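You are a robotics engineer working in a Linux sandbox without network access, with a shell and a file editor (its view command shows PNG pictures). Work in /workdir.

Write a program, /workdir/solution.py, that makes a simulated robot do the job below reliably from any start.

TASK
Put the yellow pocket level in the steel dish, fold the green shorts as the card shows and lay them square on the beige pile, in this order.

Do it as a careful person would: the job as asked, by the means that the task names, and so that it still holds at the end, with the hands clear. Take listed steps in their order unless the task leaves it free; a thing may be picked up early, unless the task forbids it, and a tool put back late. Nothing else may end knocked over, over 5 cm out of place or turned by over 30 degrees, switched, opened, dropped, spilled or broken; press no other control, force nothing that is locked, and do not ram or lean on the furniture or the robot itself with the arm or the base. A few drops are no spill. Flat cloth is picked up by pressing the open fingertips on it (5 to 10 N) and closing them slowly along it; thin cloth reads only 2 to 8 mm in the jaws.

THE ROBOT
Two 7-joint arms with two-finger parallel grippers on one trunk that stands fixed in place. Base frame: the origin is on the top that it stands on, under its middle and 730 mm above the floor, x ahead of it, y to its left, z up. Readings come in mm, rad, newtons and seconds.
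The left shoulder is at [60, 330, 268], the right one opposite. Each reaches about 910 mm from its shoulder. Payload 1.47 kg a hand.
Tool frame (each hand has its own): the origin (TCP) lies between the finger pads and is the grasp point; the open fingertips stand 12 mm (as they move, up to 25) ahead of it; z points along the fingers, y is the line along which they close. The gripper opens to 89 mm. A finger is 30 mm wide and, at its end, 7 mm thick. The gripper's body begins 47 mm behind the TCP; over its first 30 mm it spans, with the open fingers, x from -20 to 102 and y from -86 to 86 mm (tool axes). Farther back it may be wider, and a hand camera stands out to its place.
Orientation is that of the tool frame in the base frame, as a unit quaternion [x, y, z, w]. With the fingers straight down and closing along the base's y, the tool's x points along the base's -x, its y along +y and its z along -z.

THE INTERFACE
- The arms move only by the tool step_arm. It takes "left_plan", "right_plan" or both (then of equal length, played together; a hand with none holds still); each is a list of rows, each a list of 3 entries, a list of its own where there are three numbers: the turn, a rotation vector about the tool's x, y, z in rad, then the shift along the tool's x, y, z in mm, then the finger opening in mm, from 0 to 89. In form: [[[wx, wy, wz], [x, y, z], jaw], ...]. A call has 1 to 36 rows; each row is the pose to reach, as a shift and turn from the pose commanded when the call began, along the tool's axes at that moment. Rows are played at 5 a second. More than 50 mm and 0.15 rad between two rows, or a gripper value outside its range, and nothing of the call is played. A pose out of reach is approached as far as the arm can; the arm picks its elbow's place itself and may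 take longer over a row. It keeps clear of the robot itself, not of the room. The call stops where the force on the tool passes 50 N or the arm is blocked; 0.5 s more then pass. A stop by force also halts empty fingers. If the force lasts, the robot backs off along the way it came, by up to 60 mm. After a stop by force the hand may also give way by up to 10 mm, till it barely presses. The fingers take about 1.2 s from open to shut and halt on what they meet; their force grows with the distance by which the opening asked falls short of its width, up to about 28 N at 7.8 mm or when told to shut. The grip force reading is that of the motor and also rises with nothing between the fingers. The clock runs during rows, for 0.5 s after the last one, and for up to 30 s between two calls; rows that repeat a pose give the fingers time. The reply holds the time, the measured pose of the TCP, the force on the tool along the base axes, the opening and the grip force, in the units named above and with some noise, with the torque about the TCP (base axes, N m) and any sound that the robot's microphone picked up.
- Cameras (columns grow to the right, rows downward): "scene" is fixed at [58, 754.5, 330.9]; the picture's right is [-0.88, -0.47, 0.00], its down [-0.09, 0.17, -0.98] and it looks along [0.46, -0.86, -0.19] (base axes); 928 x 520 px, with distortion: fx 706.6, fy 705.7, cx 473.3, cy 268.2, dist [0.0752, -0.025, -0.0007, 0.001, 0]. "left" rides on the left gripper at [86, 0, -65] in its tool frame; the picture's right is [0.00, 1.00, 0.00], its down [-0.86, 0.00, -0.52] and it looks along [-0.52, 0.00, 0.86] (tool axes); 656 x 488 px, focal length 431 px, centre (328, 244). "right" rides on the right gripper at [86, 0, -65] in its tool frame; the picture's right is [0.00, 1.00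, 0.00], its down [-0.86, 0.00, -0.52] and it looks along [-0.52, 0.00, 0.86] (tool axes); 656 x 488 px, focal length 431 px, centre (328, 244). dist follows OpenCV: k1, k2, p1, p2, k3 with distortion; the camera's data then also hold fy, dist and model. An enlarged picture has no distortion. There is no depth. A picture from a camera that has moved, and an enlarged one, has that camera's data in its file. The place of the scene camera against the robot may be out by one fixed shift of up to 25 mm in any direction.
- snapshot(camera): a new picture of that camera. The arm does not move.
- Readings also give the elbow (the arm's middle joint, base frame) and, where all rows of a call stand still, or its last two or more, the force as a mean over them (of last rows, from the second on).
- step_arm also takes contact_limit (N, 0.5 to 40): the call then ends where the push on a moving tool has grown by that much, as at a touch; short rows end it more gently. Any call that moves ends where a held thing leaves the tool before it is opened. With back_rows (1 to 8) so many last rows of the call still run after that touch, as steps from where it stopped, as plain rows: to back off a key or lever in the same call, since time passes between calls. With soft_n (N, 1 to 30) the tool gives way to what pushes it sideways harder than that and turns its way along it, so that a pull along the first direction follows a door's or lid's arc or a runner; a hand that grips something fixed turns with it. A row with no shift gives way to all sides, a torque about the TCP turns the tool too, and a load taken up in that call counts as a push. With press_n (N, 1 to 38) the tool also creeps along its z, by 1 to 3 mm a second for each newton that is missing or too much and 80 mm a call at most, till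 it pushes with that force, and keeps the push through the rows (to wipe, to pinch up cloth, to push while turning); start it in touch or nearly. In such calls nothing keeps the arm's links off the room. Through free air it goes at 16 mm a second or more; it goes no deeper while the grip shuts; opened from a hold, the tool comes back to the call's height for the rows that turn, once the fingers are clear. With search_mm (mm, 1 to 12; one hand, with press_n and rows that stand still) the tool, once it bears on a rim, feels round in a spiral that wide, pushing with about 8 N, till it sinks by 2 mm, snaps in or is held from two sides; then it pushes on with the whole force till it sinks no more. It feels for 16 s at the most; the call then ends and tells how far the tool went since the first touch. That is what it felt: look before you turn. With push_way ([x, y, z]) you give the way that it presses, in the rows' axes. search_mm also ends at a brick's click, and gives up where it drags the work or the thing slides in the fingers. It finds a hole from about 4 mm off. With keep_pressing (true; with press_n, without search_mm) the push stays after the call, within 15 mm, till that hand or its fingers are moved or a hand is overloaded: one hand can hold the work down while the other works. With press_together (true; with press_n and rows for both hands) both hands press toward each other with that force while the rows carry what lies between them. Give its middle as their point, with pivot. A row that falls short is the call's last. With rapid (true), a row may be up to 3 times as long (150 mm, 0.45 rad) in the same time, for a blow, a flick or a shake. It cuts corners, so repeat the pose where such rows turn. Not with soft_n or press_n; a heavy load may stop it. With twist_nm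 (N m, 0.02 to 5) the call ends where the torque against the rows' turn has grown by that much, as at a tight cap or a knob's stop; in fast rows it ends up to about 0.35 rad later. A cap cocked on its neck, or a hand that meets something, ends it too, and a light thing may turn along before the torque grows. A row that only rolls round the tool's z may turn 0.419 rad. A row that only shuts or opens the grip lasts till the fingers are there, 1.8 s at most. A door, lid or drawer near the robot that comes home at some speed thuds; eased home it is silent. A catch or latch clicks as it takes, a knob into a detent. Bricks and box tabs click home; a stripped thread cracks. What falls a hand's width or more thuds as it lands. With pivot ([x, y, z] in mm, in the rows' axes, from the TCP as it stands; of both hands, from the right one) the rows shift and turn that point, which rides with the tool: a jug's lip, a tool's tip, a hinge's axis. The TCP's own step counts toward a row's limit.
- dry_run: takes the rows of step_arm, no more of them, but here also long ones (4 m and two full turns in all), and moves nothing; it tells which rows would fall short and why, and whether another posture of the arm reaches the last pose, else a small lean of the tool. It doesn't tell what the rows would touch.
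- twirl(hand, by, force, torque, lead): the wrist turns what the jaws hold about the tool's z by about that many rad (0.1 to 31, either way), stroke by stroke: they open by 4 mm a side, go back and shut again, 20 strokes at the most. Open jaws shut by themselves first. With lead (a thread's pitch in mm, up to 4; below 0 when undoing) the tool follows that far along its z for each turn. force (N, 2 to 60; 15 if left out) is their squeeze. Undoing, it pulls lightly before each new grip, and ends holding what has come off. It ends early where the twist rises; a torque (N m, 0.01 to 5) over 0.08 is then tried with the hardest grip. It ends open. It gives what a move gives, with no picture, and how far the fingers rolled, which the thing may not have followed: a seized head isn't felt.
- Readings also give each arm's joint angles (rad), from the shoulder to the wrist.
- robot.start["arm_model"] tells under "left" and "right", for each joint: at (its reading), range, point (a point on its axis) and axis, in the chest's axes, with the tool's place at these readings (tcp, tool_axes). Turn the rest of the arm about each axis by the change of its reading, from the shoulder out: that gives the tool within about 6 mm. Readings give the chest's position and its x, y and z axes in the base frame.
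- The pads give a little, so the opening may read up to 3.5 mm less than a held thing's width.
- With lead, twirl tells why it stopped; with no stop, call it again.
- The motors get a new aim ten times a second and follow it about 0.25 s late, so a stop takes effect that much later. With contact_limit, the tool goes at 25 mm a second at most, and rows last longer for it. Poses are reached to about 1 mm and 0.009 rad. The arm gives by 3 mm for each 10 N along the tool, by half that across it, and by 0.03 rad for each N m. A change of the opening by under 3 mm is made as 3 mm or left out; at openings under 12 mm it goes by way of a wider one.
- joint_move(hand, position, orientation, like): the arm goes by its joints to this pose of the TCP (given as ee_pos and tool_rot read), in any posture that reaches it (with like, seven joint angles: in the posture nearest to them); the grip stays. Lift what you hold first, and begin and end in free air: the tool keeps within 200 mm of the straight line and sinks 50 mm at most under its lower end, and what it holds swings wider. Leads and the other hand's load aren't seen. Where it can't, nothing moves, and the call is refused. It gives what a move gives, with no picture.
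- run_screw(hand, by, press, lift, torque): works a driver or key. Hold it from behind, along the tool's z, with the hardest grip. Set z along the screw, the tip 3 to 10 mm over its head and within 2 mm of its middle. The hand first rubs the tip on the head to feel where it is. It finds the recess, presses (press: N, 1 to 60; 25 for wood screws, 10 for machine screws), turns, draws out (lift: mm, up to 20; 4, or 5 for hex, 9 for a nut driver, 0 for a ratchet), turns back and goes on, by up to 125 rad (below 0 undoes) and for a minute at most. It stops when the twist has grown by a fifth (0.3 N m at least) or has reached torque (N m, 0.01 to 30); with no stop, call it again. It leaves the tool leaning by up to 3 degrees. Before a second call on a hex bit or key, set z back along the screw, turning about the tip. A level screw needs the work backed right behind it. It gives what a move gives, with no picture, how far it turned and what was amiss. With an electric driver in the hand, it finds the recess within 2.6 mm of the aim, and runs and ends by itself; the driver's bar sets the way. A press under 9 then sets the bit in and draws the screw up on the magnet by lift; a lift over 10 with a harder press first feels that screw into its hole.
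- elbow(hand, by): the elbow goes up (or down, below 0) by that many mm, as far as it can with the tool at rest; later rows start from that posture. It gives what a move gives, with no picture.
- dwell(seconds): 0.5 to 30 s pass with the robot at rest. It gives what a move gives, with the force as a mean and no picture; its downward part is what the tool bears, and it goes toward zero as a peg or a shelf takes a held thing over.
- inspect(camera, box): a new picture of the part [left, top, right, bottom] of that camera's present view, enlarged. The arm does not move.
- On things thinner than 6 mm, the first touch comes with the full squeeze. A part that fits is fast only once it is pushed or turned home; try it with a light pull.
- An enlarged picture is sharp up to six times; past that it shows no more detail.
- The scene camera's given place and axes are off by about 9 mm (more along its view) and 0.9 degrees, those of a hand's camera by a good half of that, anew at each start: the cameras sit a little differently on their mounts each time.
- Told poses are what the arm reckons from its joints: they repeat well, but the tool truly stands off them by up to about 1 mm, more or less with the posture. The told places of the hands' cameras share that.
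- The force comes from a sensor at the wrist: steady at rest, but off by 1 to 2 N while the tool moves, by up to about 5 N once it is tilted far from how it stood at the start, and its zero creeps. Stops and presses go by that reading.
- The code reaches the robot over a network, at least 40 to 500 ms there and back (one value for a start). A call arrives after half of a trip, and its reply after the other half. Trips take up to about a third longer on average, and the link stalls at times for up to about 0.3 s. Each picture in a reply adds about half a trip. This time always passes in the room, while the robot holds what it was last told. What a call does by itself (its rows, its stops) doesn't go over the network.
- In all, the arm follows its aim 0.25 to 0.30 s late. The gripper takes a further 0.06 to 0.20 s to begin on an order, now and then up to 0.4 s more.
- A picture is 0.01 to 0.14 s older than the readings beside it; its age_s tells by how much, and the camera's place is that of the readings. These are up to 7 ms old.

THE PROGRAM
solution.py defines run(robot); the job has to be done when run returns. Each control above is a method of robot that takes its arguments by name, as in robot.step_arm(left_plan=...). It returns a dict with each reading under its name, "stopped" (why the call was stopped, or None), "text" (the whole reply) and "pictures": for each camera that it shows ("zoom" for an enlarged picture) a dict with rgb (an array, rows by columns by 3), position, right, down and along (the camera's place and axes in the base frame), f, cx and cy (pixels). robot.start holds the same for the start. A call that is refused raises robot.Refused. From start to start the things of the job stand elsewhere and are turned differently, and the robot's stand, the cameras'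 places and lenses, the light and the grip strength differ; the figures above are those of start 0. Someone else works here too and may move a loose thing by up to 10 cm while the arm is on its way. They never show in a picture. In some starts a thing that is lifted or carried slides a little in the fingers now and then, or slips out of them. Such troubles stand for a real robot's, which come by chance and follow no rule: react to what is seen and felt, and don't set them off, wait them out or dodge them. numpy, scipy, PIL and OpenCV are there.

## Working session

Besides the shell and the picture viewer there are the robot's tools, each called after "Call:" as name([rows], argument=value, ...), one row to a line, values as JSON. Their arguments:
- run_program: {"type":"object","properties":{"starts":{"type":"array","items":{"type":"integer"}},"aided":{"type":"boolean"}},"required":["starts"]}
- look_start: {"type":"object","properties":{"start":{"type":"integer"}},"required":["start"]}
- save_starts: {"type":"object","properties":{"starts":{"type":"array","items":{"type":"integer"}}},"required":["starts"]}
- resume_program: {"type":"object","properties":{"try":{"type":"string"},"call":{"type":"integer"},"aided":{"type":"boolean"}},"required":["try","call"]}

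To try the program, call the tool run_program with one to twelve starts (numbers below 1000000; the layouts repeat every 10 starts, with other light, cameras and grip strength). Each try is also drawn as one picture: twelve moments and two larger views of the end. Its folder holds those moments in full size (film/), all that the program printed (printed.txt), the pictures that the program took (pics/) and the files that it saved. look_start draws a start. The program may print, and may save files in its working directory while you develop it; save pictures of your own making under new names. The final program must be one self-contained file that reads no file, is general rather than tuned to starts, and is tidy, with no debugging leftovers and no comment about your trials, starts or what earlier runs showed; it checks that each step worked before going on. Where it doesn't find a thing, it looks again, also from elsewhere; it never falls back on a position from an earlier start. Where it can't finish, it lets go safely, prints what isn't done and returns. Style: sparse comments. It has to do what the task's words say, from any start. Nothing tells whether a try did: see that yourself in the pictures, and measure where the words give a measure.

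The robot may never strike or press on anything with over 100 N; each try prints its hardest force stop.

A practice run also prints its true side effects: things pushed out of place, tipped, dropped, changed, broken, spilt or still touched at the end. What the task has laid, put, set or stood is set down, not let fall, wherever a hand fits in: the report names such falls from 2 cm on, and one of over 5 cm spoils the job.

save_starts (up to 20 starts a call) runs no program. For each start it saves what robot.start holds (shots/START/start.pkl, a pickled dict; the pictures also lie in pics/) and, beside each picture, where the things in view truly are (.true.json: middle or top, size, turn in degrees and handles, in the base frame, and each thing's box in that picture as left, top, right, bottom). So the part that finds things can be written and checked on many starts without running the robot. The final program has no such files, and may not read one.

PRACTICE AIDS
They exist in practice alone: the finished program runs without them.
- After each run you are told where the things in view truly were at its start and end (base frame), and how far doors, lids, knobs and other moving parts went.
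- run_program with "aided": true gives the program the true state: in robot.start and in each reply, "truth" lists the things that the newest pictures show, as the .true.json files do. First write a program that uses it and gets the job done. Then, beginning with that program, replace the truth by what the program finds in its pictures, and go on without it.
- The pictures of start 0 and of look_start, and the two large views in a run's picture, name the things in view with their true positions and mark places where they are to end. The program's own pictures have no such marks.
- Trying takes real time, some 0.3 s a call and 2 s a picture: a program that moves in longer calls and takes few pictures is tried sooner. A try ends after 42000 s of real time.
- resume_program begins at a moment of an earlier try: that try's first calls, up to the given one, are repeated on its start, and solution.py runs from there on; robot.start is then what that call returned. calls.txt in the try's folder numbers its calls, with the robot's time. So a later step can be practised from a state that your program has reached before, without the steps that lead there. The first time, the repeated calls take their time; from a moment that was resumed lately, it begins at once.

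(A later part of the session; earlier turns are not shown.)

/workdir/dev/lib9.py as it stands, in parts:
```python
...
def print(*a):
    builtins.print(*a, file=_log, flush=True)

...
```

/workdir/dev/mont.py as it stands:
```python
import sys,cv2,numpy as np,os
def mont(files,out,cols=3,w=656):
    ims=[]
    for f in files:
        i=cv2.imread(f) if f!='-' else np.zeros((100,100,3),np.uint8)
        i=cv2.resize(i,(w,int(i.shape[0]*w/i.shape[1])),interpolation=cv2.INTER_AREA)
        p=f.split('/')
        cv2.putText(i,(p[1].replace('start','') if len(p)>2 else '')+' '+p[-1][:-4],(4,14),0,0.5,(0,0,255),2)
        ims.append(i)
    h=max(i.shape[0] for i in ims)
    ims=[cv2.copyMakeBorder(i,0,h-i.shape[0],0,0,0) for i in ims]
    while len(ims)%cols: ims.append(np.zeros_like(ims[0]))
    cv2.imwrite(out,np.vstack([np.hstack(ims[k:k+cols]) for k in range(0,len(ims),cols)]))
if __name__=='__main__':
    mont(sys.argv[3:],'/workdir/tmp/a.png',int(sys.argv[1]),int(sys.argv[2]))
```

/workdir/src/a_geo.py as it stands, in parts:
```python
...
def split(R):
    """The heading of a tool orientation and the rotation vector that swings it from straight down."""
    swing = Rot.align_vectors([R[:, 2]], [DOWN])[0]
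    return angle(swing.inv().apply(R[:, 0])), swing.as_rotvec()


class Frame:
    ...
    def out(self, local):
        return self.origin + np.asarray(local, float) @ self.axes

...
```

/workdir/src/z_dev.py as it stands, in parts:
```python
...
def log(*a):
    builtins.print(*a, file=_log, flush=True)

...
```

View /workdir/tmp/a.png

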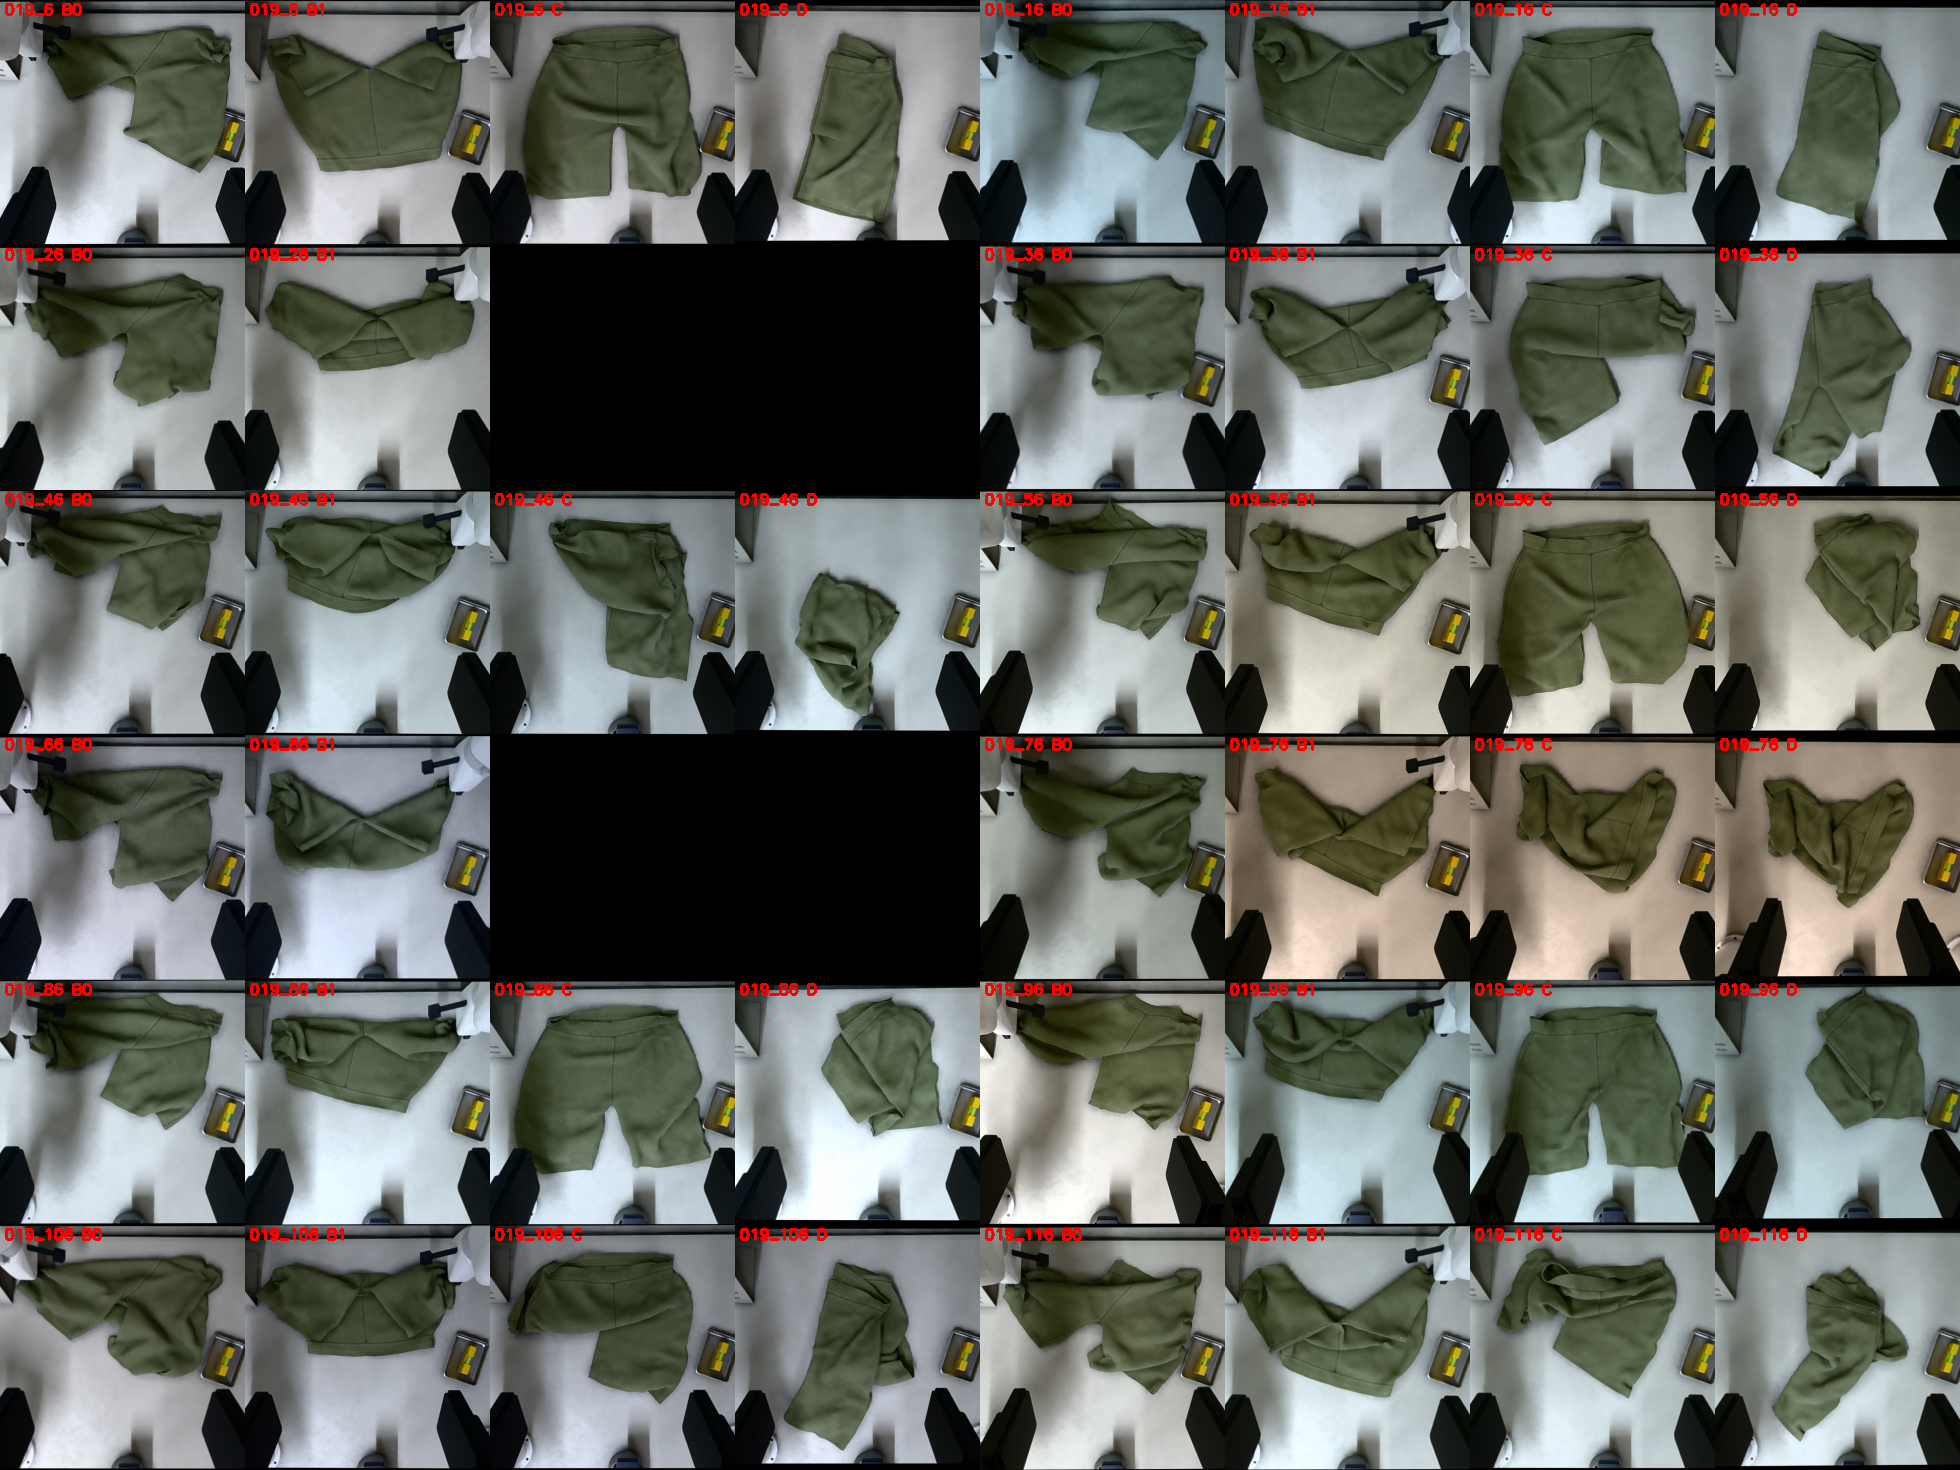

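```bash
cd /workdir; for s in 129 131; do sed -n '/k04T/,/k07C/p' runs/026_start$s/log.txt | grep -v "   q" | cut -c1-200; echo; done; sed -n '/k09T/,/k12C/p' runs/026_start122/log.txt | grep -v "   q" | cut -c1-200
```

```text
== k04T t=151.5 real=2655 area 70839
      T green work s centre=[246,-151,58] own_corners=[[328,-396,270],[220,135,3],[160,40,1],[274,-191,3]] top_z=299 lies_open=0.3
   corner left [217.7 145.7] -> [212.9 146.9] 76
   touch t=160.6 real=2887 | l [196, 123, 26] g53.6 F[0.6, -0.4, 1.3] | r [321, -392, 300] g3.6 F[-0.3, 0.8, -0.8]
   touch t=162.0 real=2925 | l [197, 122, 24] g54.4 F[-0.7, 1.7, 8.5] | r [321, -392, 300] g3.6 F[-0.4, 0.8, -0.9]
   pinched t=165.8 real=3033 | l [198, 121, 28] g4.0 F[1.0, -0.6, 7.1] | r [321, -392, 300] g3.6 F[-0.2, 0.7, -0.9]
   place [590. 150.] 0 cost 0.0
   carried t=170.2 real=3158 | l [299, 390, 517] g4.0 F[0.4, -0.2, -1.3] | r [295, -90, 520] g3.6 F[-0.2, 0.6, -1.5]
      T green work s centre=[288,147,278] own_corners=[[300,-96,490],[302,395,486],[218,323,85],[280,-4,64]] top_z=519 lies_open=0.16
   carried t=172.3 real=3210 | l [208, 375, 497] g4.0 F[0.2, -0.4, -1.1] | r [204, -75, 500] g3.6 F[-0.1, 0.6, -1.2]
   !! stopped in row 17 (left hand): the force on the tool passed its limit at 80 N (the readings are from after the stop); the commanded pose is now the measured one
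   carried t=176.7 real=3320 | l [587, 391, 80] g4.0 F[-0.5, 0.1, 0.1] | r [586, -91, 82] g3.6 F[-0.2, 0.1, -0.9]
== k05B t=183.2 real=3527 area 192692
      T green work s centre=[446,148,11] own_corners=[[660,-117,2],[590,396,49],[225,331,21],[235,-2,17]] top_z=92 lies_open=0.76
== k06H t=193.0 real=3592 area 188077
      T green work s centre=[446,148,10] own_corners=[[660,-117,2],[610,397,54],[225,331,21],[235,-2,17]] top_z=89 lies_open=0.77
   corner left [223.8 340.2] -> [220.3 340. ] 86
   corner right [232.7   1.7] -> [235.6  -6.7] 122
   touch t=205.3 real=3673 | l [244, 316, 27] g57.2 F[1.8, -0.2, 5.6] | r [253, 21, 24] g56.9 F[0.8, -1.3, 5.9]
   pinched t=214.6 real=3951 | l [243, 316, 28] g4.3 F[-0.2, -0.2, 7.8] | r [253, 23, 28] g6.8 F[1.2, 1.7, 7.2]
   place [560.  60.] 8 cost 0.2
   carried t=218.9 real=4068 | l [294, 165, 556] g4.3 F[0.3, -0.4, -1.1] | r [334, -116, 555] g4.0 F[0.1, 0.4, -1.2]
   carried t=220.1 real=4092 | l [293, 172, 556] g4.3 F[0.2, -0.6, -1.1] | r [336, -122, 555] g4.0 F[-0.2, 0.6, -1.2]
   carried t=221.4 real=4118 | l [292, 177, 557] g4.3 F[0.5, -2.0, -1.1] | r [336, -128, 555] g4.0 F[-0.2, 2.0, -1.1]
      T green work s centre=[321,3,332] own_corners=[[394,-191,111],[302,248,89],[288,190,537],[325,-148,548]] top_z=577 lies_open=0.11
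   carried t=224.2 real=4182 | l [83, 148, 502] g4.3 F[0.4, -2.1, -0.8] | r [127, -157, 502] g4.0 F[-0.4, 2.2, -0.9]
   carried t=228.7 real=4306 | l [538, 212, 32] g4.9 F[-0.5, -1.3, 3.9] | r [580, -94, 32] g4.9 F[-1.2, 1.5, 5.7]
== k07C t=239.3 real=4423 area 209418

== k04T t=124.7 real=2468 area 88033
      T green work s centre=[298,-281,58] own_corners=[[326,-546,274],[308,9,15],[228,-86,5],[305,-338,2]] top_z=300 lies_open=0.36
   corner left [307.8  10.2] -> [301.3  11.3] 81
   touch t=131.7 real=2639 | l [313, -15, 24] g54.4 F[-0.9, 0.4, 5.1] | r [320, -540, 301] g3.6 F[-0.3, 0.4, -0.9]
   pinched t=136.1 real=2751 | l [315, -16, 27] g3.6 F[0.0, -1.0, 7.3] | r [320, -540, 301] g3.6 F[-0.2, 0.3, -1.0]
   place [590. -90.] 0 cost 0.0
   carried t=139.7 real=2845 | l [296, 149, 517] g3.6 F[0.0, -0.7, -0.9] | r [295, -328, 519] g3.6 F[0.0, 0.3, -1.2]
      T green work s centre=[291,-91,272] own_corners=[[301,-334,492],[297,163,507],[285,87,77],[267,-244,60]] top_z=522 lies_open=0.14
   carried t=141.2 real=2886 | l [206, 133, 497] g3.6 F[0.2, -0.3, -0.9] | r [205, -314, 499] g3.6 F[0.1, 0.1, -1.0]
   carried t=145.3 real=2990 | l [588, 154, 70] g3.6 F[0.4, 0.2, 0.4] | r [590, -333, 73] g3.6 F[0.0, 0.0, 0.1]
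== k05B t=151.7 real=3151 area 170345
      T green work s centre=[462,-87,9] own_corners=[[674,-347,2],[589,167,61],[288,59,5],[249,-248,20]] top_z=76 lies_open=0.7
== k06H t=160.6 real=3224 area 175875
      T green work s centre=[464,-86,8] own_corners=[[674,-347,2],[643,209,6],[288,59,5],[249,-248,20]] top_z=33 lies_open=0.72
   corner left [254.4  70.3] -> [254.7  73.4] 119
   corner right [ 246.8 -251.6] -> [ 245.3 -255. ] 105
   touch t=169.4 real=3281 | l [279, 54, 26] g56.0 F[0.2, 0.5, 5.9] | r [269, -232, 24] g56.0 F[-0.6, -0.5, 3.5]
   touch t=170.7 real=3311 | l [280, 53, 25] g56.4 F[0.9, 1.5, 7.2] | r [270, -232, 23] g56.8 F[0.4, -0.9, 6.4]
   pinched t=175.8 real=3480 | l [280, 52, 28] g3.6 F[0.6, -0.1, 8.1] | r [271, -231, 28] g5.6 F[0.9, 0.7, 6.9]
   place [590.  15.] 0 cost 2.7
   carried t=179.8 real=3592 | l [340, 152, 556] g3.6 F[0.3, -0.2, -1.1] | r [341, -122, 556] g5.6 F[-0.3, 0.3, -1.4]
   carried t=180.8 real=3615 | l [340, 158, 556] g3.6 F[0.5, -0.7, -1.3] | r [341, -128, 556] g5.6 F[-0.3, 0.5, -0.9]
   carried t=181.8 real=3638 | l [339, 162, 556] g3.6 F[0.3, -4.8, -1.3] | r [340, -133, 556] g5.6 F[-0.4, 4.3, -0.7]
      T green work s centre=[342,16,327] own_corners=[[372,-212,104],[372,182,84],[339,166,519],[337,-150,543]] top_z=565 lies_open=0.13
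   carried t=184.2 real=3700 | l [130, 163, 501] g3.6 F[0.3, -5.3, -1.2] | r [131, -134, 502] g5.6 F[-0.5, 5.3, -1.0]
   carried t=188.4 real=3821 | l [589, 163, 31] g4.0 F[-1.1, -3.2, 2.5] | r [588, -132, 32] g6.4 F[-2.3, 2.6, 5.7]
== k07C t=198.3 real=3943 area 205076

== k09T t=271.0 real=5584 area 106477
      T green work s centre=[297,313,62] own_corners=[[238,16,19],[215,262,5],[353,517,252],[440,390,9]] top_z=284 lies_open=0.43
   corner right [239.8 -11.3] -> [238.2 -12.3] 131
   touch t=279.5 real=5801 | l [335, 506, 300] g10.4 F[-0.1, -0.4, -1.0] | r [241, 14, 27] g46.4 F[-0.7, -1.8, 8.6]
   pinched t=282.7 real=5902 | l [335, 506, 300] g10.4 F[0.1, -0.5, -1.0] | r [241, 15, 29] g6.8 F[0.0, 0.3, 6.9]
   place [ 545. -120.] 8 cost 0.0
   carried t=287.4 real=6037 | l [221, 73, 517] g10.4 F[0.0, -0.4, -1.7] | r [287, -399, 518] g3.2 F[0.1, 0.6, -1.0]
      T green work s centre=[248,-121,301] own_corners=[[289,-412,513],[180,28,19],[237,86,471],[335,-52,218]] top_z=514 lies_open=0.26
   carried t=289.3 real=6080 | l [134, 46, 497] g10.4 F[-0.1, -0.5, -1.5] | r [196, -396, 498] g3.2 F[0.3, 0.6, -1.0]
   carried t=293.5 real=6172 | l [511, 120, 71] g10.4 F[0.1, 0.1, 0.0] | r [577, -360, 70] g3.2 F[0.2, -0.2, 0.0]
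== k10B t=300.3 real=6328 area 153292
      T green work s centre=[437,-90,14] own_corners=[[579,-374,65],[113,28,2],[549,144,20],[492,-24,2]] top_z=67 lies_open=0.62
   corner left [110.2  41.2] -> [112.2  38.6] 86
   touch t=308.1 real=6483 | l [139, 28, 24] g55.2 F[-0.4, 2.1, 7.5] | r [577, -360, 70] g3.2 F[0.2, -0.1, 0.2]
   pinched t=311.8 real=6611 | l [140, 26, 28] g8.4 F[2.0, 0.2, 8.5] | r [577, -360, 70] g3.2 F[0.2, -0.1, 0.3]
   place [110.  15.] -8 cost 0.3
   carried t=316.3 real=6754 | l [403, 216, 536] g4.4 F[-0.2, -0.3, -1.3] | r [336, -258, 536] g3.2 F[0.5, 0.3, -1.1]
      T green work s centre=[376,-20,280] own_corners=[[334,-272,531],[403,225,519],[473,146,85],[445,-140,95]] top_z=537 lies_open=0.22
   carried t=318.8 real=6820 | l [591, 190, 499] g4.4 F[-0.2, -0.3, -1.3] | r [524, -286, 500] g3.2 F[0.1, 0.5, -1.2]
   carried t=323.2 real=6935 | l [212, 179, 87] g4.4 F[-0.3, 0.0, -0.2] | r [164, -171, 88] g3.2 F[0.3, -0.1, 0.2]
== k11H t=332.7 real=7009 area 161860
      T green work s centre=[331,-14,10] own_corners=[[145,-223,23],[142,186,2],[563,139,26],[531,-176,19]] top_z=53 lies_open=0.66
   corner right [ 542.8 -197. ] -> [ 538.6 -196. ] 107
   corner left [572.7 146.3] -> [567.5 149.6] 121
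   touch t=345.8 real=7066 | l [556, 121, 25] g56.4 F[-1.5, 1.0, 6.6] | r [520, -170, 24] g56.8 F[-1.2, -0.9, 7.0]
   pinched t=350.1 real=7169 | l [557, 119, 29] g9.2 F[-1.6, -1.4, 7.7] | r [521, -169, 28] g10.4 F[0.1, 1.0, 7.8]
   place [560. -60.] -8 cost 0.5
   carried t=354.5 real=7255 | l [332, 114, 555] g8.8 F[-0.2, -0.4, -1.2] | r [292, -164, 556] g10.0 F[0.4, 0.1, -1.2]
   carried t=355.6 real=7274 | l [332, 120, 556] g8.8 F[-0.2, -0.4, -1.6] | r [293, -170, 556] g10.0 F[0.5, 0.3, -1.2]
   carried t=356.8 real=7294 | l [333, 126, 555] g8.8 F[0.0, -0.5, -1.6] | r [291, -175, 556] g10.0 F[0.4, 0.3, -1.0]
   carried t=358.0 real=7314 | l [334, 132, 555] g8.8 F[-0.2, -0.4, -1.4] | r [290, -181, 556] g10.0 F[0.5, 0.4, -1.2]
   carried t=359.2 real=7331 | l [336, 138, 556] g8.8 F[-0.3, -0.7, -1.3] | r [290, -187, 556] g10.0 F[0.5, 0.8, -1.2]
   carried t=360.4 real=7349 | l [335, 142, 555] g8.8 F[-0.1, -1.1, -1.4] | r [289, -191, 555] g10.0 F[0.7, 1.0, -1.3]
      T green work s centre=[306,-35,311] own_corners=[[215,-195,87],[268,153,67],[343,158,529],[292,-201,553]] top_z=553 lies_open=0.11
   carried t=363.2 real=7391 | l [127, 171, 501] g8.8 F[-0.1, -0.6, -1.1] | r [81, -161, 501] g10.0 F[0.7, 0.5, -0.9]
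   carried t=367.6 real=7482 | l [583, 107, 31] g2.8 F[-0.6, -0.5, 4.3] | r [536, -227, 31] g9.6 F[-0.5, 0.7, 4.7]
== k12C t=377.9 real=7588 area 217276
```

```bash
cd /workdir; r=runs/026_start; for s in 126 131; do sed -n '/k0[78]D/,$p' $r$s/log.txt | grep -v "   q" | cut -c1-210 | awk '!/touch/' ; echo; done; python3 dev/mont.py 4 490 ${r}126/k0[89]F* ${r}126/k1[01]F* ${r}131/k09F* ${r}131/k1[012]F* ${r}122/k1[45]F* ${r}123/k0[78]F*
```

```text
== k07D t=281.2 real=4979 area 119777
      T green work s centre=[363,89,8] own_corners=[[121,166,28],[120,200,14],[475,-100,7],[467,-106,46]] top_z=48 lies_open=0.49
leg on leg (608,-19,-53.5) length 473 width 287 area 119777 [-187.2   -1.6 -250.9   -0.1 -287.2   -4.5 -313.1  -22.6]
   pinched t=296.1 real=5259 | l [431, 180, 29] g10.1 F[-0.4, 0.6, 9.5] | r [250, 57, 29] g10.1 F[1.0, 0.5, 9.0]
   place [242.1 311.2] -19 cost 7.3
   carried t=300.3 real=5406 | l [515, 184, 304] g7.6 F[-1.0, -1.1, -1.1] | r [435, -21, 304] g6.4 F[0.4, 0.9, -1.3]
      T green work s centre=[479,88,182] own_corners=[[387,-36,133],[412,-13,99],[479,82,34],[515,36,47]] top_z=316 lies_open=0.1
   carried t=303.6 real=5509 | l [253, 273, 42] g7.6 F[0.0, -0.8, 0.3] | r [174, 67, 40] g6.7 F[1.9, -0.2, 3.4]
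   pile miss 1.0
== k08F t=318.9 real=5657 area 77837
      T green work s centre=[299,147,12] own_corners=[[293,3,3],[323,9,2],[425,87,11],[430,58,33]] top_z=42 lies_open=0.32
folded (231,313,-18.1) miss 6.4 own [27.9 20.5] pile (75,766,-8.0) [470.1 481.6] offset [ 217.1 -426.9] box [ -15.6 -316.9] [277.3   6.1]
   drag [230.9 313.2] -18.1 grip [ 57.9 -22. ] bend -0.10 yaws [-18.1 -19.1 -19.8 -12.5  -7.6] for -8.0
   pinched t=330.8 real=5909 | l [281, 275, 32] g7.6 F[-1.3, -1.6, 8.6]
   dragged t=337.0 real=6143 | l [125, 712, 84] g3.9 F[0.1, -1.9, -0.1]
      T green work s centre=[181,594,45] own_corners=[[183,405,3],[222,429,33],[316,572,46],[313,555,80]] top_z=87 lies_open=0.3
== k09F t=343.7 real=6262 area 72376
      T green work s centre=[180,593,43] own_corners=[[183,405,3],[222,429,33],[316,571,46],[314,555,80]] top_z=82 lies_open=0.31
      T folded beige centre=[182,597,24] yaw=-98
folded (72,736,-3.7) miss 6.7 own [24.1 16.6] pile (75,766,-8.0) [43.4 31.5] offset [  1.6 -30.5] box [ -13.8 -324.5] [268.3   5.6]
      T green work s centre=[180,593,43] own_corners=[[183,405,3],[222,429,33],[316,571,46],[314,555,80]] top_z=82 lies_open=0.31
NUDGE at [ 85.9 -60. ] by [-4.1 24.3] -4.3 press 3
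   stroked t=355.1 real=6460
== k10F t=360.5 real=6518 area 73795
      T green work s centre=[179,599,43] own_corners=[[169,416,2],[214,431,41],[315,571,47],[309,561,81]] top_z=85 lies_open=0.31
      T folded beige centre=[182,597,24] yaw=-98
folded (79,750,-6.9) miss 7.1 own [26.3 17.6] pile (75,766,-8.0) [37.8 29.1] offset [  5.9 -15.1] box [ -17.1 -326.3] [270.6   4.3]
PAT [np.float64(57.93103448275862), -28]
      T green work s centre=[179,599,43] own_corners=[[169,416,2],[214,431,41],[315,571,47],[309,561,81]] top_z=85 lies_open=0.31
PAT [25, -40]
      T green work s centre=[179,599,43] own_corners=[[169,416,2],[214,431,41],[315,571,47],[309,561,81]] top_z=85 lies_open=0.31
PAT [20, -215]
      T green work s centre=[179,599,43] own_corners=[[169,416,2],[214,431,40],[315,571,47],[309,561,81]] top_z=85 lies_open=0.31
PAT [240, -50]
      T green work s centre=[179,599,43] own_corners=[[169,416,2],[214,431,40],[315,571,47],[309,561,81]] top_z=85 lies_open=0.31
PAT [235, -150]
      T green work s centre=[179,599,42] own_corners=[[169,416,2],[214,431,40],[318,570,39],[314,557,70]] top_z=73 lies_open=0.31
== k11F t=410.6 real=7243 area 73983
      T green work s centre=[179,599,42] own_corners=[[169,416,2],[214,431,40],[318,570,39],[314,557,70]] top_z=73 lies_open=0.31
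      T folded beige centre=[182,597,24] yaw=-98
folded (78,750,-6.6) miss 6.9 own [25.4 17.4] pile (75,766,-8.0) [37.3 29.3] offset [  5.7 -15.8] box [ -19.  -325.1] [270.2   4.6]
   dish score 0.148
level (324,-277,159.1) dish (322,-274,160.0) [-36.1 -30. ]
      T yellow pocke centre=[328,-275,20] yaw=160
      T steel dish top=[323,-267,4] yaw=-109
      T steel dish centre=[323,-267,10] yaw=-109

== k08D t=246.7 real=4853 area 117364
      T green work s centre=[367,129,8] own_corners=[[150,5,26],[120,3,2],[564,117,14],[581,82,38]] top_z=45 lies_open=0.49
leg on leg (611,248,-4.5) length 474 width 283 area 117364 [-191.3   -0.2 -252.5    2.1 -282.9   -3.7 -302.6  -31.3]
   pinched t=263.9 real=5247 | l [347, 243, 30] g10.0 F[2.1, -0.3, 9.0] | r [318, 32, 30] g10.4 F[0.1, -0.1, 9.8]
   place [240.1 220.4] -5 cost 4.6
   carried t=268.2 real=5414 | l [537, 166, 303] g7.6 F[0.1, -1.0, -1.2] | r [512, -49, 305] g10.0 F[-0.2, 0.2, -0.5]
      T green work s centre=[521,52,186] own_corners=[[458,-81,142],[496,-97,112],[512,58,60],[556,19,57]] top_z=315 lies_open=09
   carried t=271.4 real=5532 | l [260, 188, 42] g7.6 F[1.2, -0.8, 1.9] | r [236, -28, 41] g10.0 F[0.9, 0.8, 0.9]
   pile miss 1.3
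== k09F t=285.4 real=5642 area 72065
      T green work s centre=[332,69,12] own_corners=[[334,-60,2],[385,-87,4],[446,65,16],[470,31,44]] top_z=51 lies_open=0.3
folded (223,210,-2.6) miss 3.9 own [14.3 18.4] pile (109,769,-4.6) [560.8 566. ] offset [ 158.3 -547.9] box [ -10.1 -302. ] [273.6   6.2]
   drag [223.2 209.8] -2.6 grip [ 80.3 -22. ] bend 0.00 yaws [-2.6 -3.7 -4.4 -4.8 -5. ] for -4.6
   pinched t=297.8 real=5978 | l [304, 180, 34] g8.4 F[-0.7, -2.3, 10.9]
   dragged t=304.6 real=6256 | l [185, 730, 84] g7.2 F[0.4, -1.4, -0.9]
      T green work s centre=[211,606,47] own_corners=[[179,439,2],[251,449,34],[328,600,38],[335,589,80]] top_z=86 lies_open=0.28
== k10F t=311.9 real=6357 area 66364
      T green work s centre=[210,606,45] own_corners=[[179,439,2],[251,449,34],[328,600,39],[337,588,80]] top_z=84 lies_open=0.29
      T folded beige centre=[226,611,24] yaw=-96
folded (102,749,-2.8) miss 11.2 own [21.5 39.8] pile (109,769,-4.6) [39.  41.8] offset [ -5.4 -20.7] box [ -13.6 -316.8] [266.6   4.2]
      T green work s centre=[210,606,45] own_corners=[[179,439,2],[251,449,34],[328,600,39],[337,588,80]] top_z=84 lies_open=0.29
PAT [np.float64(80.34482758620689), -28]
      T green work s centre=[210,606,45] own_corners=[[179,439,2],[251,449,34],[328,600,40],[337,588,80]] top_z=84 lies_open=0.29
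PAT [25, -40]
      T green work s centre=[210,606,45] own_corners=[[179,439,2],[251,449,34],[328,600,40],[337,588,80]] top_z=84 lies_open=0.29
PAT [20, -215]
      T green work s centre=[210,606,45] own_corners=[[179,439,2],[251,448,34],[328,600,40],[337,588,80]] top_z=84 lies_open=0.3
PAT [240, -50]
      T green work s centre=[210,606,44] own_corners=[[179,439,2],[251,448,34],[328,600,40],[338,588,79]] top_z=84 lies_open=0.3
PAT [235, -150]
      T green work s centre=[210,606,44] own_corners=[[179,439,2],[251,449,34],[330,601,39],[339,584,66]] top_z=75 lies_open=0.3
== k11F t=363.1 real=7228 area 67702
      T green work s centre=[210,606,44] own_corners=[[179,439,2],[251,449,34],[330,601,39],[339,584,66]] top_z=75 lies_open=0.3
      T folded beige centre=[226,611,24] yaw=-96
folded (103,752,-3.8) miss 10.9 own [23.8 38.5] pile (109,769,-4.6) [40.1 41.2] offset [ -5.1 -17.5] box [ -16.4 -319.6] [269.2   5.5]
NUDGE at [127.4 -56.7] by [ 4.5 15.6] -0.8 press 8
   stroked t=373.1 real=7410
   !! stopped in row 1 (left hand): the held thing left the tool; the commanded pose is now the measured one
== k12F t=378.2 real=7457 area 68056
      T green work s centre=[211,610,44] own_corners=[[176,443,2],[249,450,34],[330,603,38],[338,590,66]] top_z=76 lies_open=0.3
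      T folded beige centre=[226,611,24] yaw=-96
folded (107,758,-4.7) miss 11.3 own [26.1 37.9] pile (109,769,-4.6) [37.  41.5] offset [ -1.2 -10.6] box [ -15.8 -322. ] [267.6   4.5]
   dish score 0.147
level (145,-168,9.3) dish (144,-170,10.0) [-32. -34.]
      T yellow pocke centre=[148,-169,20] yaw=10
      T steel dish top=[140,-159,4] yaw=-80
      T steel dish centre=[140,-159,10] yaw=-80
```

View /workdir/tmp/a.png

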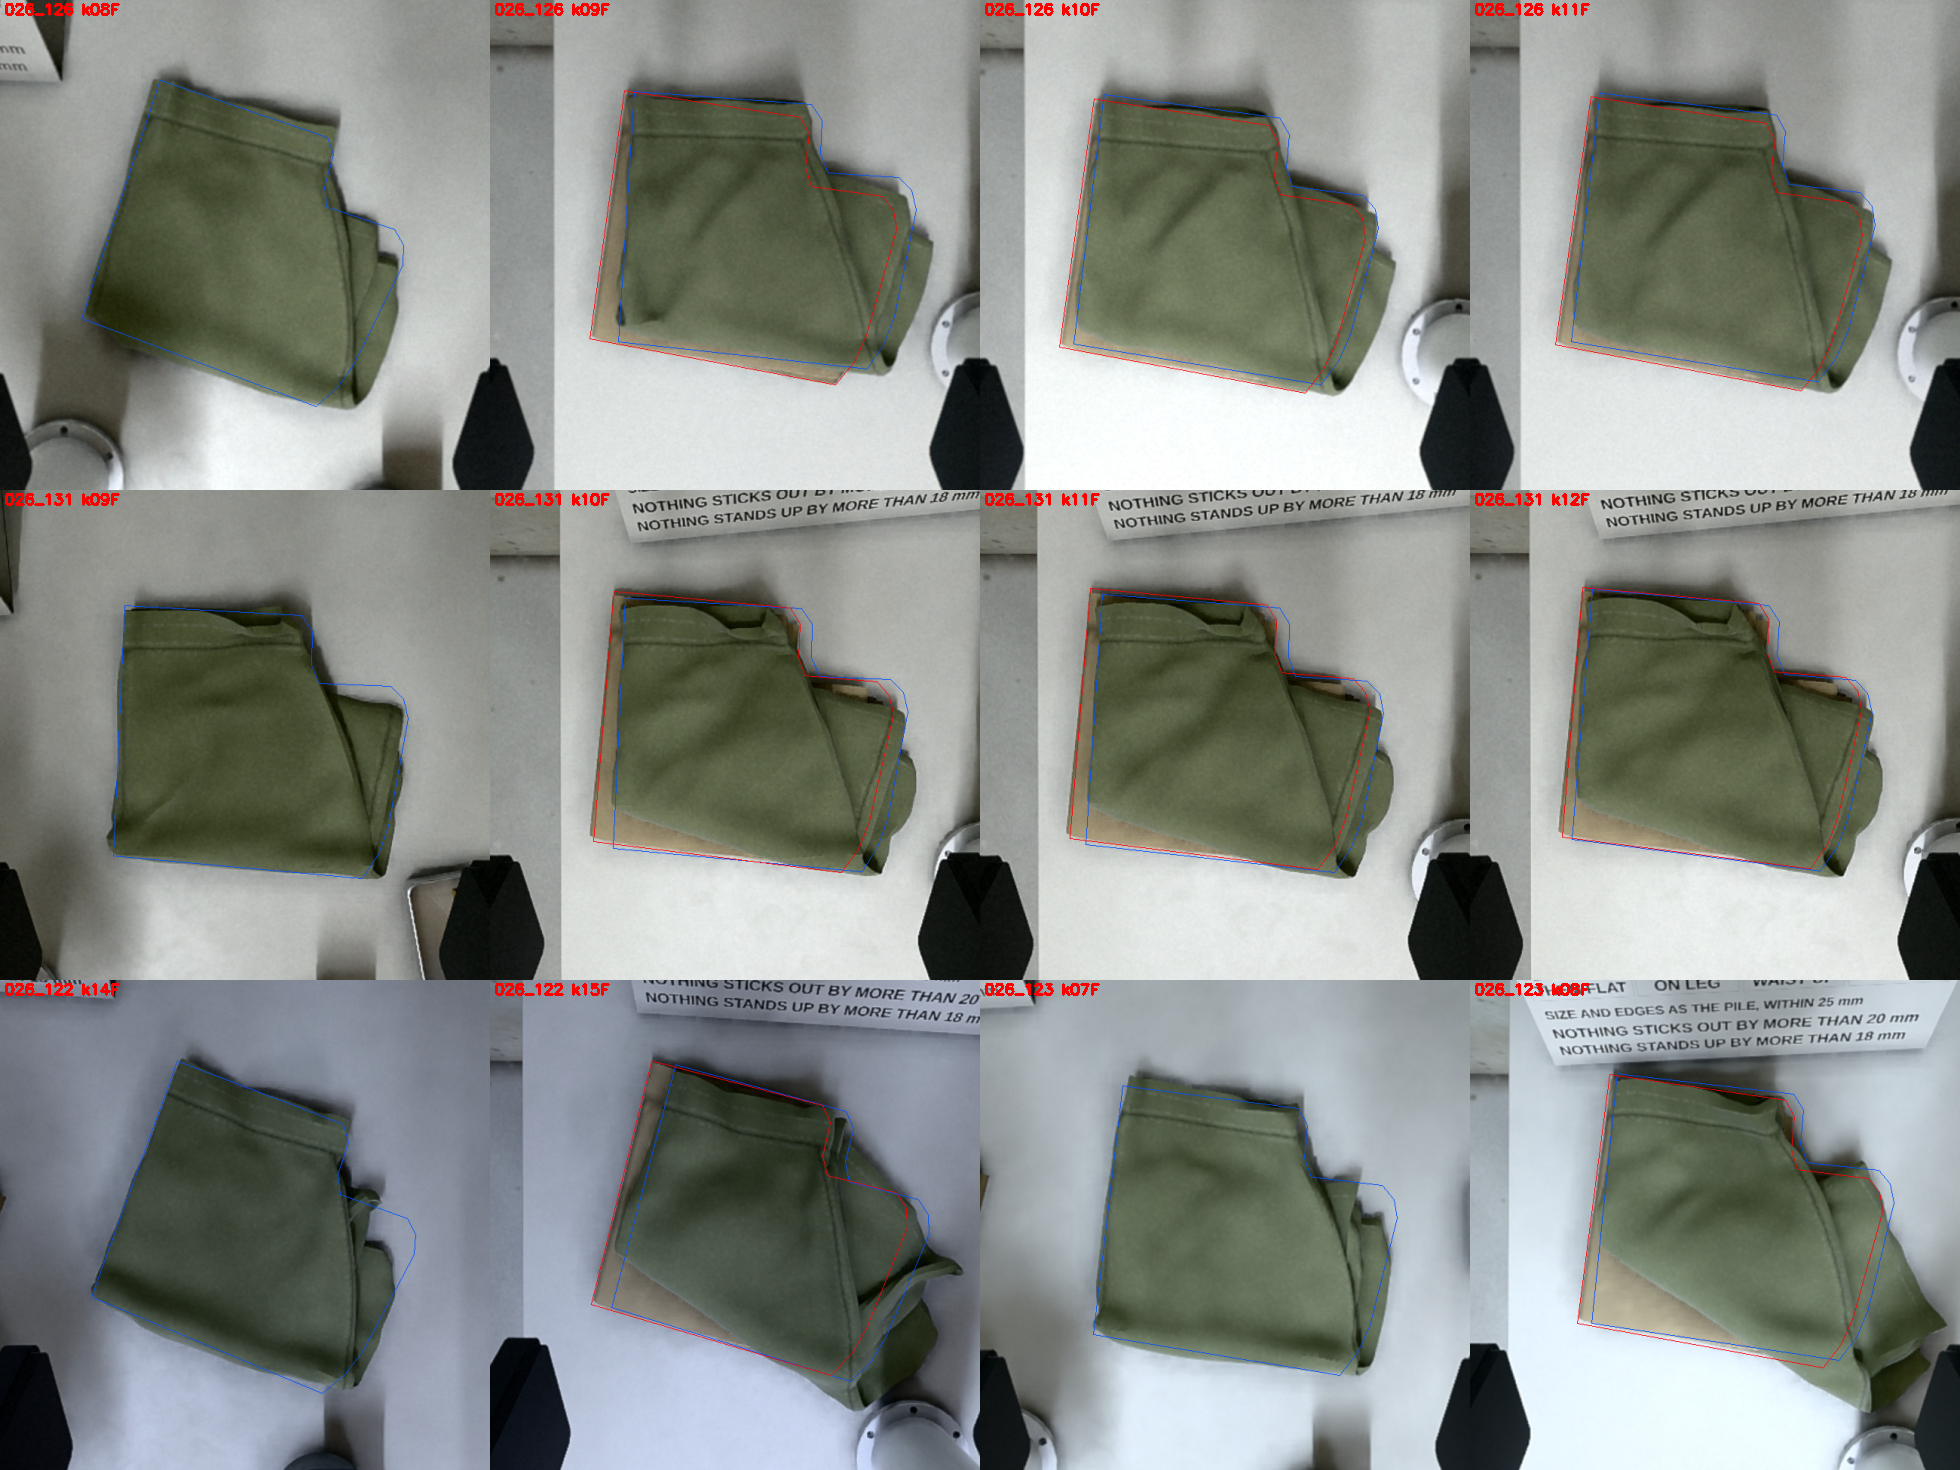

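```bash
cd /workdir; python3 - <<'EOF'
import re,glob
for s in (120,121,122,123,124,125,126,127,128,129,131,132):
    L=open(f'runs/026_start{s}/log.txt').read().split('\n'); out=[]; p=None; c=None
    for i,l in enumerate(L):
        if 'pinched' in l: p=re.findall(r' g([\d.]+)',l); c=None
        if 'carried' in l and 'level' not in l: c=re.findall(r' g([\d.]+)',l)
        if 'dragged' in l: c=re.findall(r' g([\d.]+)',l)
        m=re.match(r'== k(\d+[CDF])',l)
        if m:
            z=re.search(r'top_z=(\d+)',L[i+1]); out.append(f"{m.group(1)}:{'/'.join(p)}>{'/'.join(c or [])} z{z.group(1) if z else '?'}")
    print(s,' | '.join(out))
EOF
for s in 124 125 127 128; do grep -B7 "hand on the other arm" runs/026_start$s/log.txt | cut -c1-170|grep -v touch; echo; done; grep -B8 -A3 "robot's body" runs/026_start125/log.txt | cut -c1-200;  grep -B8 "other arm" runs/026_start120/log.txt | cut -c1-200; grep -B6 "129 N" runs/026_start129/log.txt | cut -c1-200; grep survey runs/026_start129/log.txt
```

```text
120 08C:6.0/3.2>4.4/2.8 z46 | 12C:4.8/4.8>4.8/4.8 z48
121 07C:6.0/4.8>4.0/4.8 z49 | 13C:5.2/8.0>4.4/4.8 z51 | 14C:4.8/7.6>4.4/7.2 z60 | 15C:4.4/9.6>4.4/8.4 z45
122 12C:9.2/10.4>2.8/9.6 z42 | 13D:4.0/5.6>4.4/5.6 z40 | 14F:10.4/12.0>9.6/11.2 z46 | 15F:4.4>4.0 z79
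123 05C:9.6/4.1>9.3/4.1 z44 | 06D:4.1/6.4>4.1/5.2 z42 | 07F:10.4/10.7>8.7/9.9 z41 | 08F:6.4>2.9 z80 | 10C:4.1/4.3>4.1/4.3 z61 | 11C:8.1/6.7>7.5/6.4 z48 | 12C:8.4/9.3>8.1/8.7 z44
124 08C:3.6/4.4>3.6/4.4 z50 | 12C:6.4/8.0>4.4/7.2 z53 | 13C:6.8/4.0>6.4/3.6 z49 | 14C:6.8/7.2>6.4/4.8 z46
125 05C:9.6/4.5>9.9/4.0 z58
126 06C:5.6/5.9>5.3/4.8 z61 | 07D:5.3/10.4>4.8/5.9 z48 | 08F:10.1/10.1>7.6/6.7 z42 | 09F:7.6>3.9 z82 | 10F:7.6>3.9 z85 | 11F:7.6>3.9 z73
127 
128 08C:6.1/3.7>6.1/3.7 z41 | 09D:4.1/6.5>4.1/5.1 z76 | 10F:10.9/8.8>8.8/8.2 z50 | 11F:6.8>5.4 z65
129 07C:4.3/6.8>4.9/4.9 z38 | 08D:6.8/6.8>4.0/5.6 z46 | 09F:7.2/10.1>6.5/8.5 z45 | 10F:9.2>9.2 z73 | 12C:5.9/7.6>4.3/7.2 z50 | 13C:7.6/10.8>7.2/10.4 z54 | 14C:8.5/7.9>7.9/7.6 z53
131 07C:3.6/5.6>4.0/6.4 z55 | 08D:4.4/7.2>4.4/5.2 z45 | 09F:10.0/10.4>7.6/10.0 z51 | 10F:8.4>7.2 z84 | 11F:8.4>7.2 z75 | 12F:8.4>7.2 z76
132 05C:9.9/4.8>5.2/4.3 z34 | 06C:8.8/7.1>8.8/6.4 z33 | 07C:5.6/7.6>5.6/7.1 z33 | 08C:6.0/10.8>5.2/9.9 z33 | 09C:6.0/6.4>6.0/5.2 z36 | 11C:9.2/9.9>8.8/9.7 z34 | 12C:9.9/9.9>9.7/9.7 z35 | 13C:9.9/9.7>9.7/9.2 z36 | 14C:10.4/8.0>9.9/7.6 z39 | 15C:9.9/8.8>9.9/7.1 z36
   ?? right hand would fall short: row 5, 6, 7, 8, 9, 10, 11, 12 (row 5: the arm would meet the other arm; short by 96.0 mm and 0.017 rad; another posture of the arm reac
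   place [290. -15.] 8 cost 0.7
   ?? right hand would fall short: row 5, 6, 7, 8, 9 (row 5: the arm would meet the other arm; short by 63.0 mm and 0.0 rad; another posture of the arm reaches the last p
   place [ 230. -135.] -8 cost 0.7
   ?? right hand would fall short: row 6, 7, 8 (row 6: the arm would meet the other arm; short by 23.0 mm and 0.0 rad; another posture of the arm reaches the last pose)
   place [245. -30.] 24 cost 0.7
   ?? right hand would fall short: row 5, 6, 7, 8, 9, 10 (row 5: the arm would meet the other arm; short by 91.0 mm and 0.052 rad; another posture of the arm reaches the 
   !! stopped in row 19 (left hand): the force on the tool passed its limit at 68 N (the readings are from after the stop) (hand on the other arm); the commanded pose is 

      T green work s centre=[301,-27,351] own_corners=[[292,-314,513],[299,-51,22],[317,206,366],[324,65,379]] top_z=524 lies_open=0.17
   carried t=321.7 real=6122 | l [206, 134, 497] g5.1 F[-0.5, -2.3, -1.8] | r [203, -310, 497] g4.0 F[-0.3, 1.9, -0.8]
   carried t=325.9 real=6242 | l [588, 132, 70] g5.1 F[-0.4, -1.1, 0.0] | r [588, -316, 72] g4.0 F[-0.2, 0.7, -0.4]
   q ('l', [63, -5, 2, 83, -28, 89, 62])
== k08B t=333.1 real=6449 area 128083
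      T green work s centre=[524,-36,16] own_corners=[[587,-318,68],[219,-36,31],[603,202,12],[628,62,2]] top_z=80 lies_open=0.53
   place [ 365. -210.] 0 cost 0.2
   !! stopped in row 18 (right hand): the force on the tool passed its limit at 62 N (the readings are from after the stop) (hand on the other arm); the commanded pose is

   carried t=169.5 real=3243 | l [592, 223, 71] g4.4 F[0.0, 0.1, 0.3] | r [527, -253, 72] g3.7 F[0.1, 0.1, 0.0]
   q ('r', [61, -22, 3, 99, -27, 88, 61])
== k05B t=177.0 real=3480 area 99558
      T green work s centre=[505,47,16] own_corners=[[528,-316,1],[412,264,10],[586,250,19],[425,67,11]] top_z=67 lies_open=0.42
   place [290. 210.] -8 cost 0.1
   ?? left hand would fall short: row 6 (row 6: the arm would meet the other arm; short by 44.0 mm and 0.087 rad; another posture of the arm reaches the last pose)
   place [320. 180.] 0 cost 0.2
   !! stopped in row 19 (left hand): the force on the tool passed its limit at 64 N (the readings are from after the stop) (hand on the other arm); the commanded pose is 

== k03B t=118.4 real=2007 area 76201
      T green work s centre=[462,-2,22] own_corners=[[569,-241,45],[565,-139,35],[431,243,33],[357,39,16]] top_z=80 lies_open=0.32
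   place [ 275. -105.] 8 cost 0.3
   ?? right hand would fall short: row 7, 8, 9, 10, 11, 12 (row 7: the arm would meet the other arm; short by 25.0 mm and 0.087 rad; another posture of the arm reaches th
   place [245. -75.] 8 cost 0.4
   ?? right hand would fall short: row 5, 6, 7, 8, 9 (row 5: the arm would meet the other arm; short by 24.0 mm and 0.0 rad; another posture of the arm reaches the last p
   place [ 320. -105.] 8 cost 0.4
   !! stopped in row 19 (left hand): the force on the tool passed its limit at 50 N (the readings are from after the stop) (hand on the other arm); the commanded pose is 

   q ('l', [-16, 74, 105, 142, -70, 87, 126]) ('r', [31, 29, 3, 96, -2, 55, -144])
   touch t=241.8 real=4175 | l [149, -24, 25] g65.9 F[-0.4, 0.9, 1.1] | r [553, -6, 27] g48.3 F[-1.8, -1.3, 6.8]
   touch t=243.2 real=4222 | l [149, -24, 22] g66.4 F[-0.3, 1.3, 7.2] | r [554, -6, 27] g48.8 F[-2.1, -1.6, 8.3]
   pinched t=247.9 real=4387 | l [149, -24, 27] g3.5 F[0.4, 2.1, 7.7] | r [554, -5, 29] g7.2 F[-1.3, -0.1, 7.8]
   place [380. 195.] -8 cost 23.2
   carried t=251.3 real=4487 | l [152, 76, 376] g3.5 F[0.9, -0.7, -1.9] | r [562, 17, 314] g6.4 F[-1.1, 0.1, -0.9]
      T green work s centre=[334,47,211] own_corners=[[97,73,128],[100,94,120],[543,31,125],[546,-9,142]] top_z=365 lies_open=0.15
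   carried t=254.0 real=4551 | l [125, -123, 341] g3.5 F[1.1, -0.5, -1.6] | r [535, -181, 260] g6.4 F[-1.5, 0.0, -0.5]
   !! None left hand out of reach, approached as far as the arm can: row 12 (row 12: the arm would meet the robot's body; short by 26.0 mm and 0.07 rad)
   carried t=259.6 real=4732 | l [167, 180, 78] g3.5 F[0.3, -0.5, -0.5] | r [582, 138, 48] g6.4 F[-0.9, -0.5, -0.4]
TROUBLE the hands were held up
   q ('l', [68, -12, 3, 79, -29, 101, 62])
   q ('r', [53, -42, 2, 101, -24, 101, 45])
== k12C t=455.6 real=9394 area 190823
      T green work s centre=[348,-219,8] own_corners=[[320,91,13],[111,-224,2],[403,-496,22],[620,-238,9]] top_z=48 lies_open=0.77
spread (517,-367,-38.5) area 190823 widths [212.1 259.6 210.8 281. ] hems [-454.   42. -458.  -40.]
   q ('l', [88, -1, -22, 138, -1, 43, 27])
   touch t=465.5 real=9579 | l [232, -47, 29] g20.4 F[-0.2, 0.0, 0.2]
   touch t=466.9 real=9607 | l [232, -48, 28] g20.4 F[-0.9, 1.5, 5.8]
   stroked t=469.0 real=9653 | l [188, -97, 28] g20.4 F[1.1, 1.3, 3.7]
   !! None left hand out of reach, approached as far as the arm can: row 1 (row 1: the arm would meet the other arm; short by 49.0 mm and 0.0 rad)
   touch t=116.0 real=1543 | l [306, 539, 300] g4.0 F[-0.2, -0.5, -1.1] | r [314, 164, 25] g54.7 F[-1.7, -0.6, 6.2]
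   pinched t=119.8 real=1708 | l [306, 539, 300] g4.0 F[-0.2, -0.4, -1.0] | r [315, 167, 29] g4.0 F[0.3, 2.4, 7.6]
   place [590. 135.] 0 cost 0.0
   carried t=124.8 real=1879 | l [297, 364, 518] g4.0 F[-0.1, -1.2, -1.2] | r [295, -95, 515] g3.6 F[0.1, 1.5, -1.5]
      T green work s centre=[293,150,386] own_corners=[[300,-101,486],[349,29,449],[303,372,479],[292,227,229]] top_z=518 lies_open=0.25
   carried t=127.1 real=1950 | l [207, 359, 498] g4.0 F[0.1, -1.1, -1.4] | r [205, -90, 496] g3.6 F[0.2, 1.2, -1.4]
   !! stopped in row 17 (left hand): the force on the tool passed its limit at 129 N (the readings are from after the stop); the commanded pose is now the measured one
survey (654,-403,3.0) (316,-278,10.0) (157,653,9.2) (55,-173,144.0) [326.4  54.1]
```

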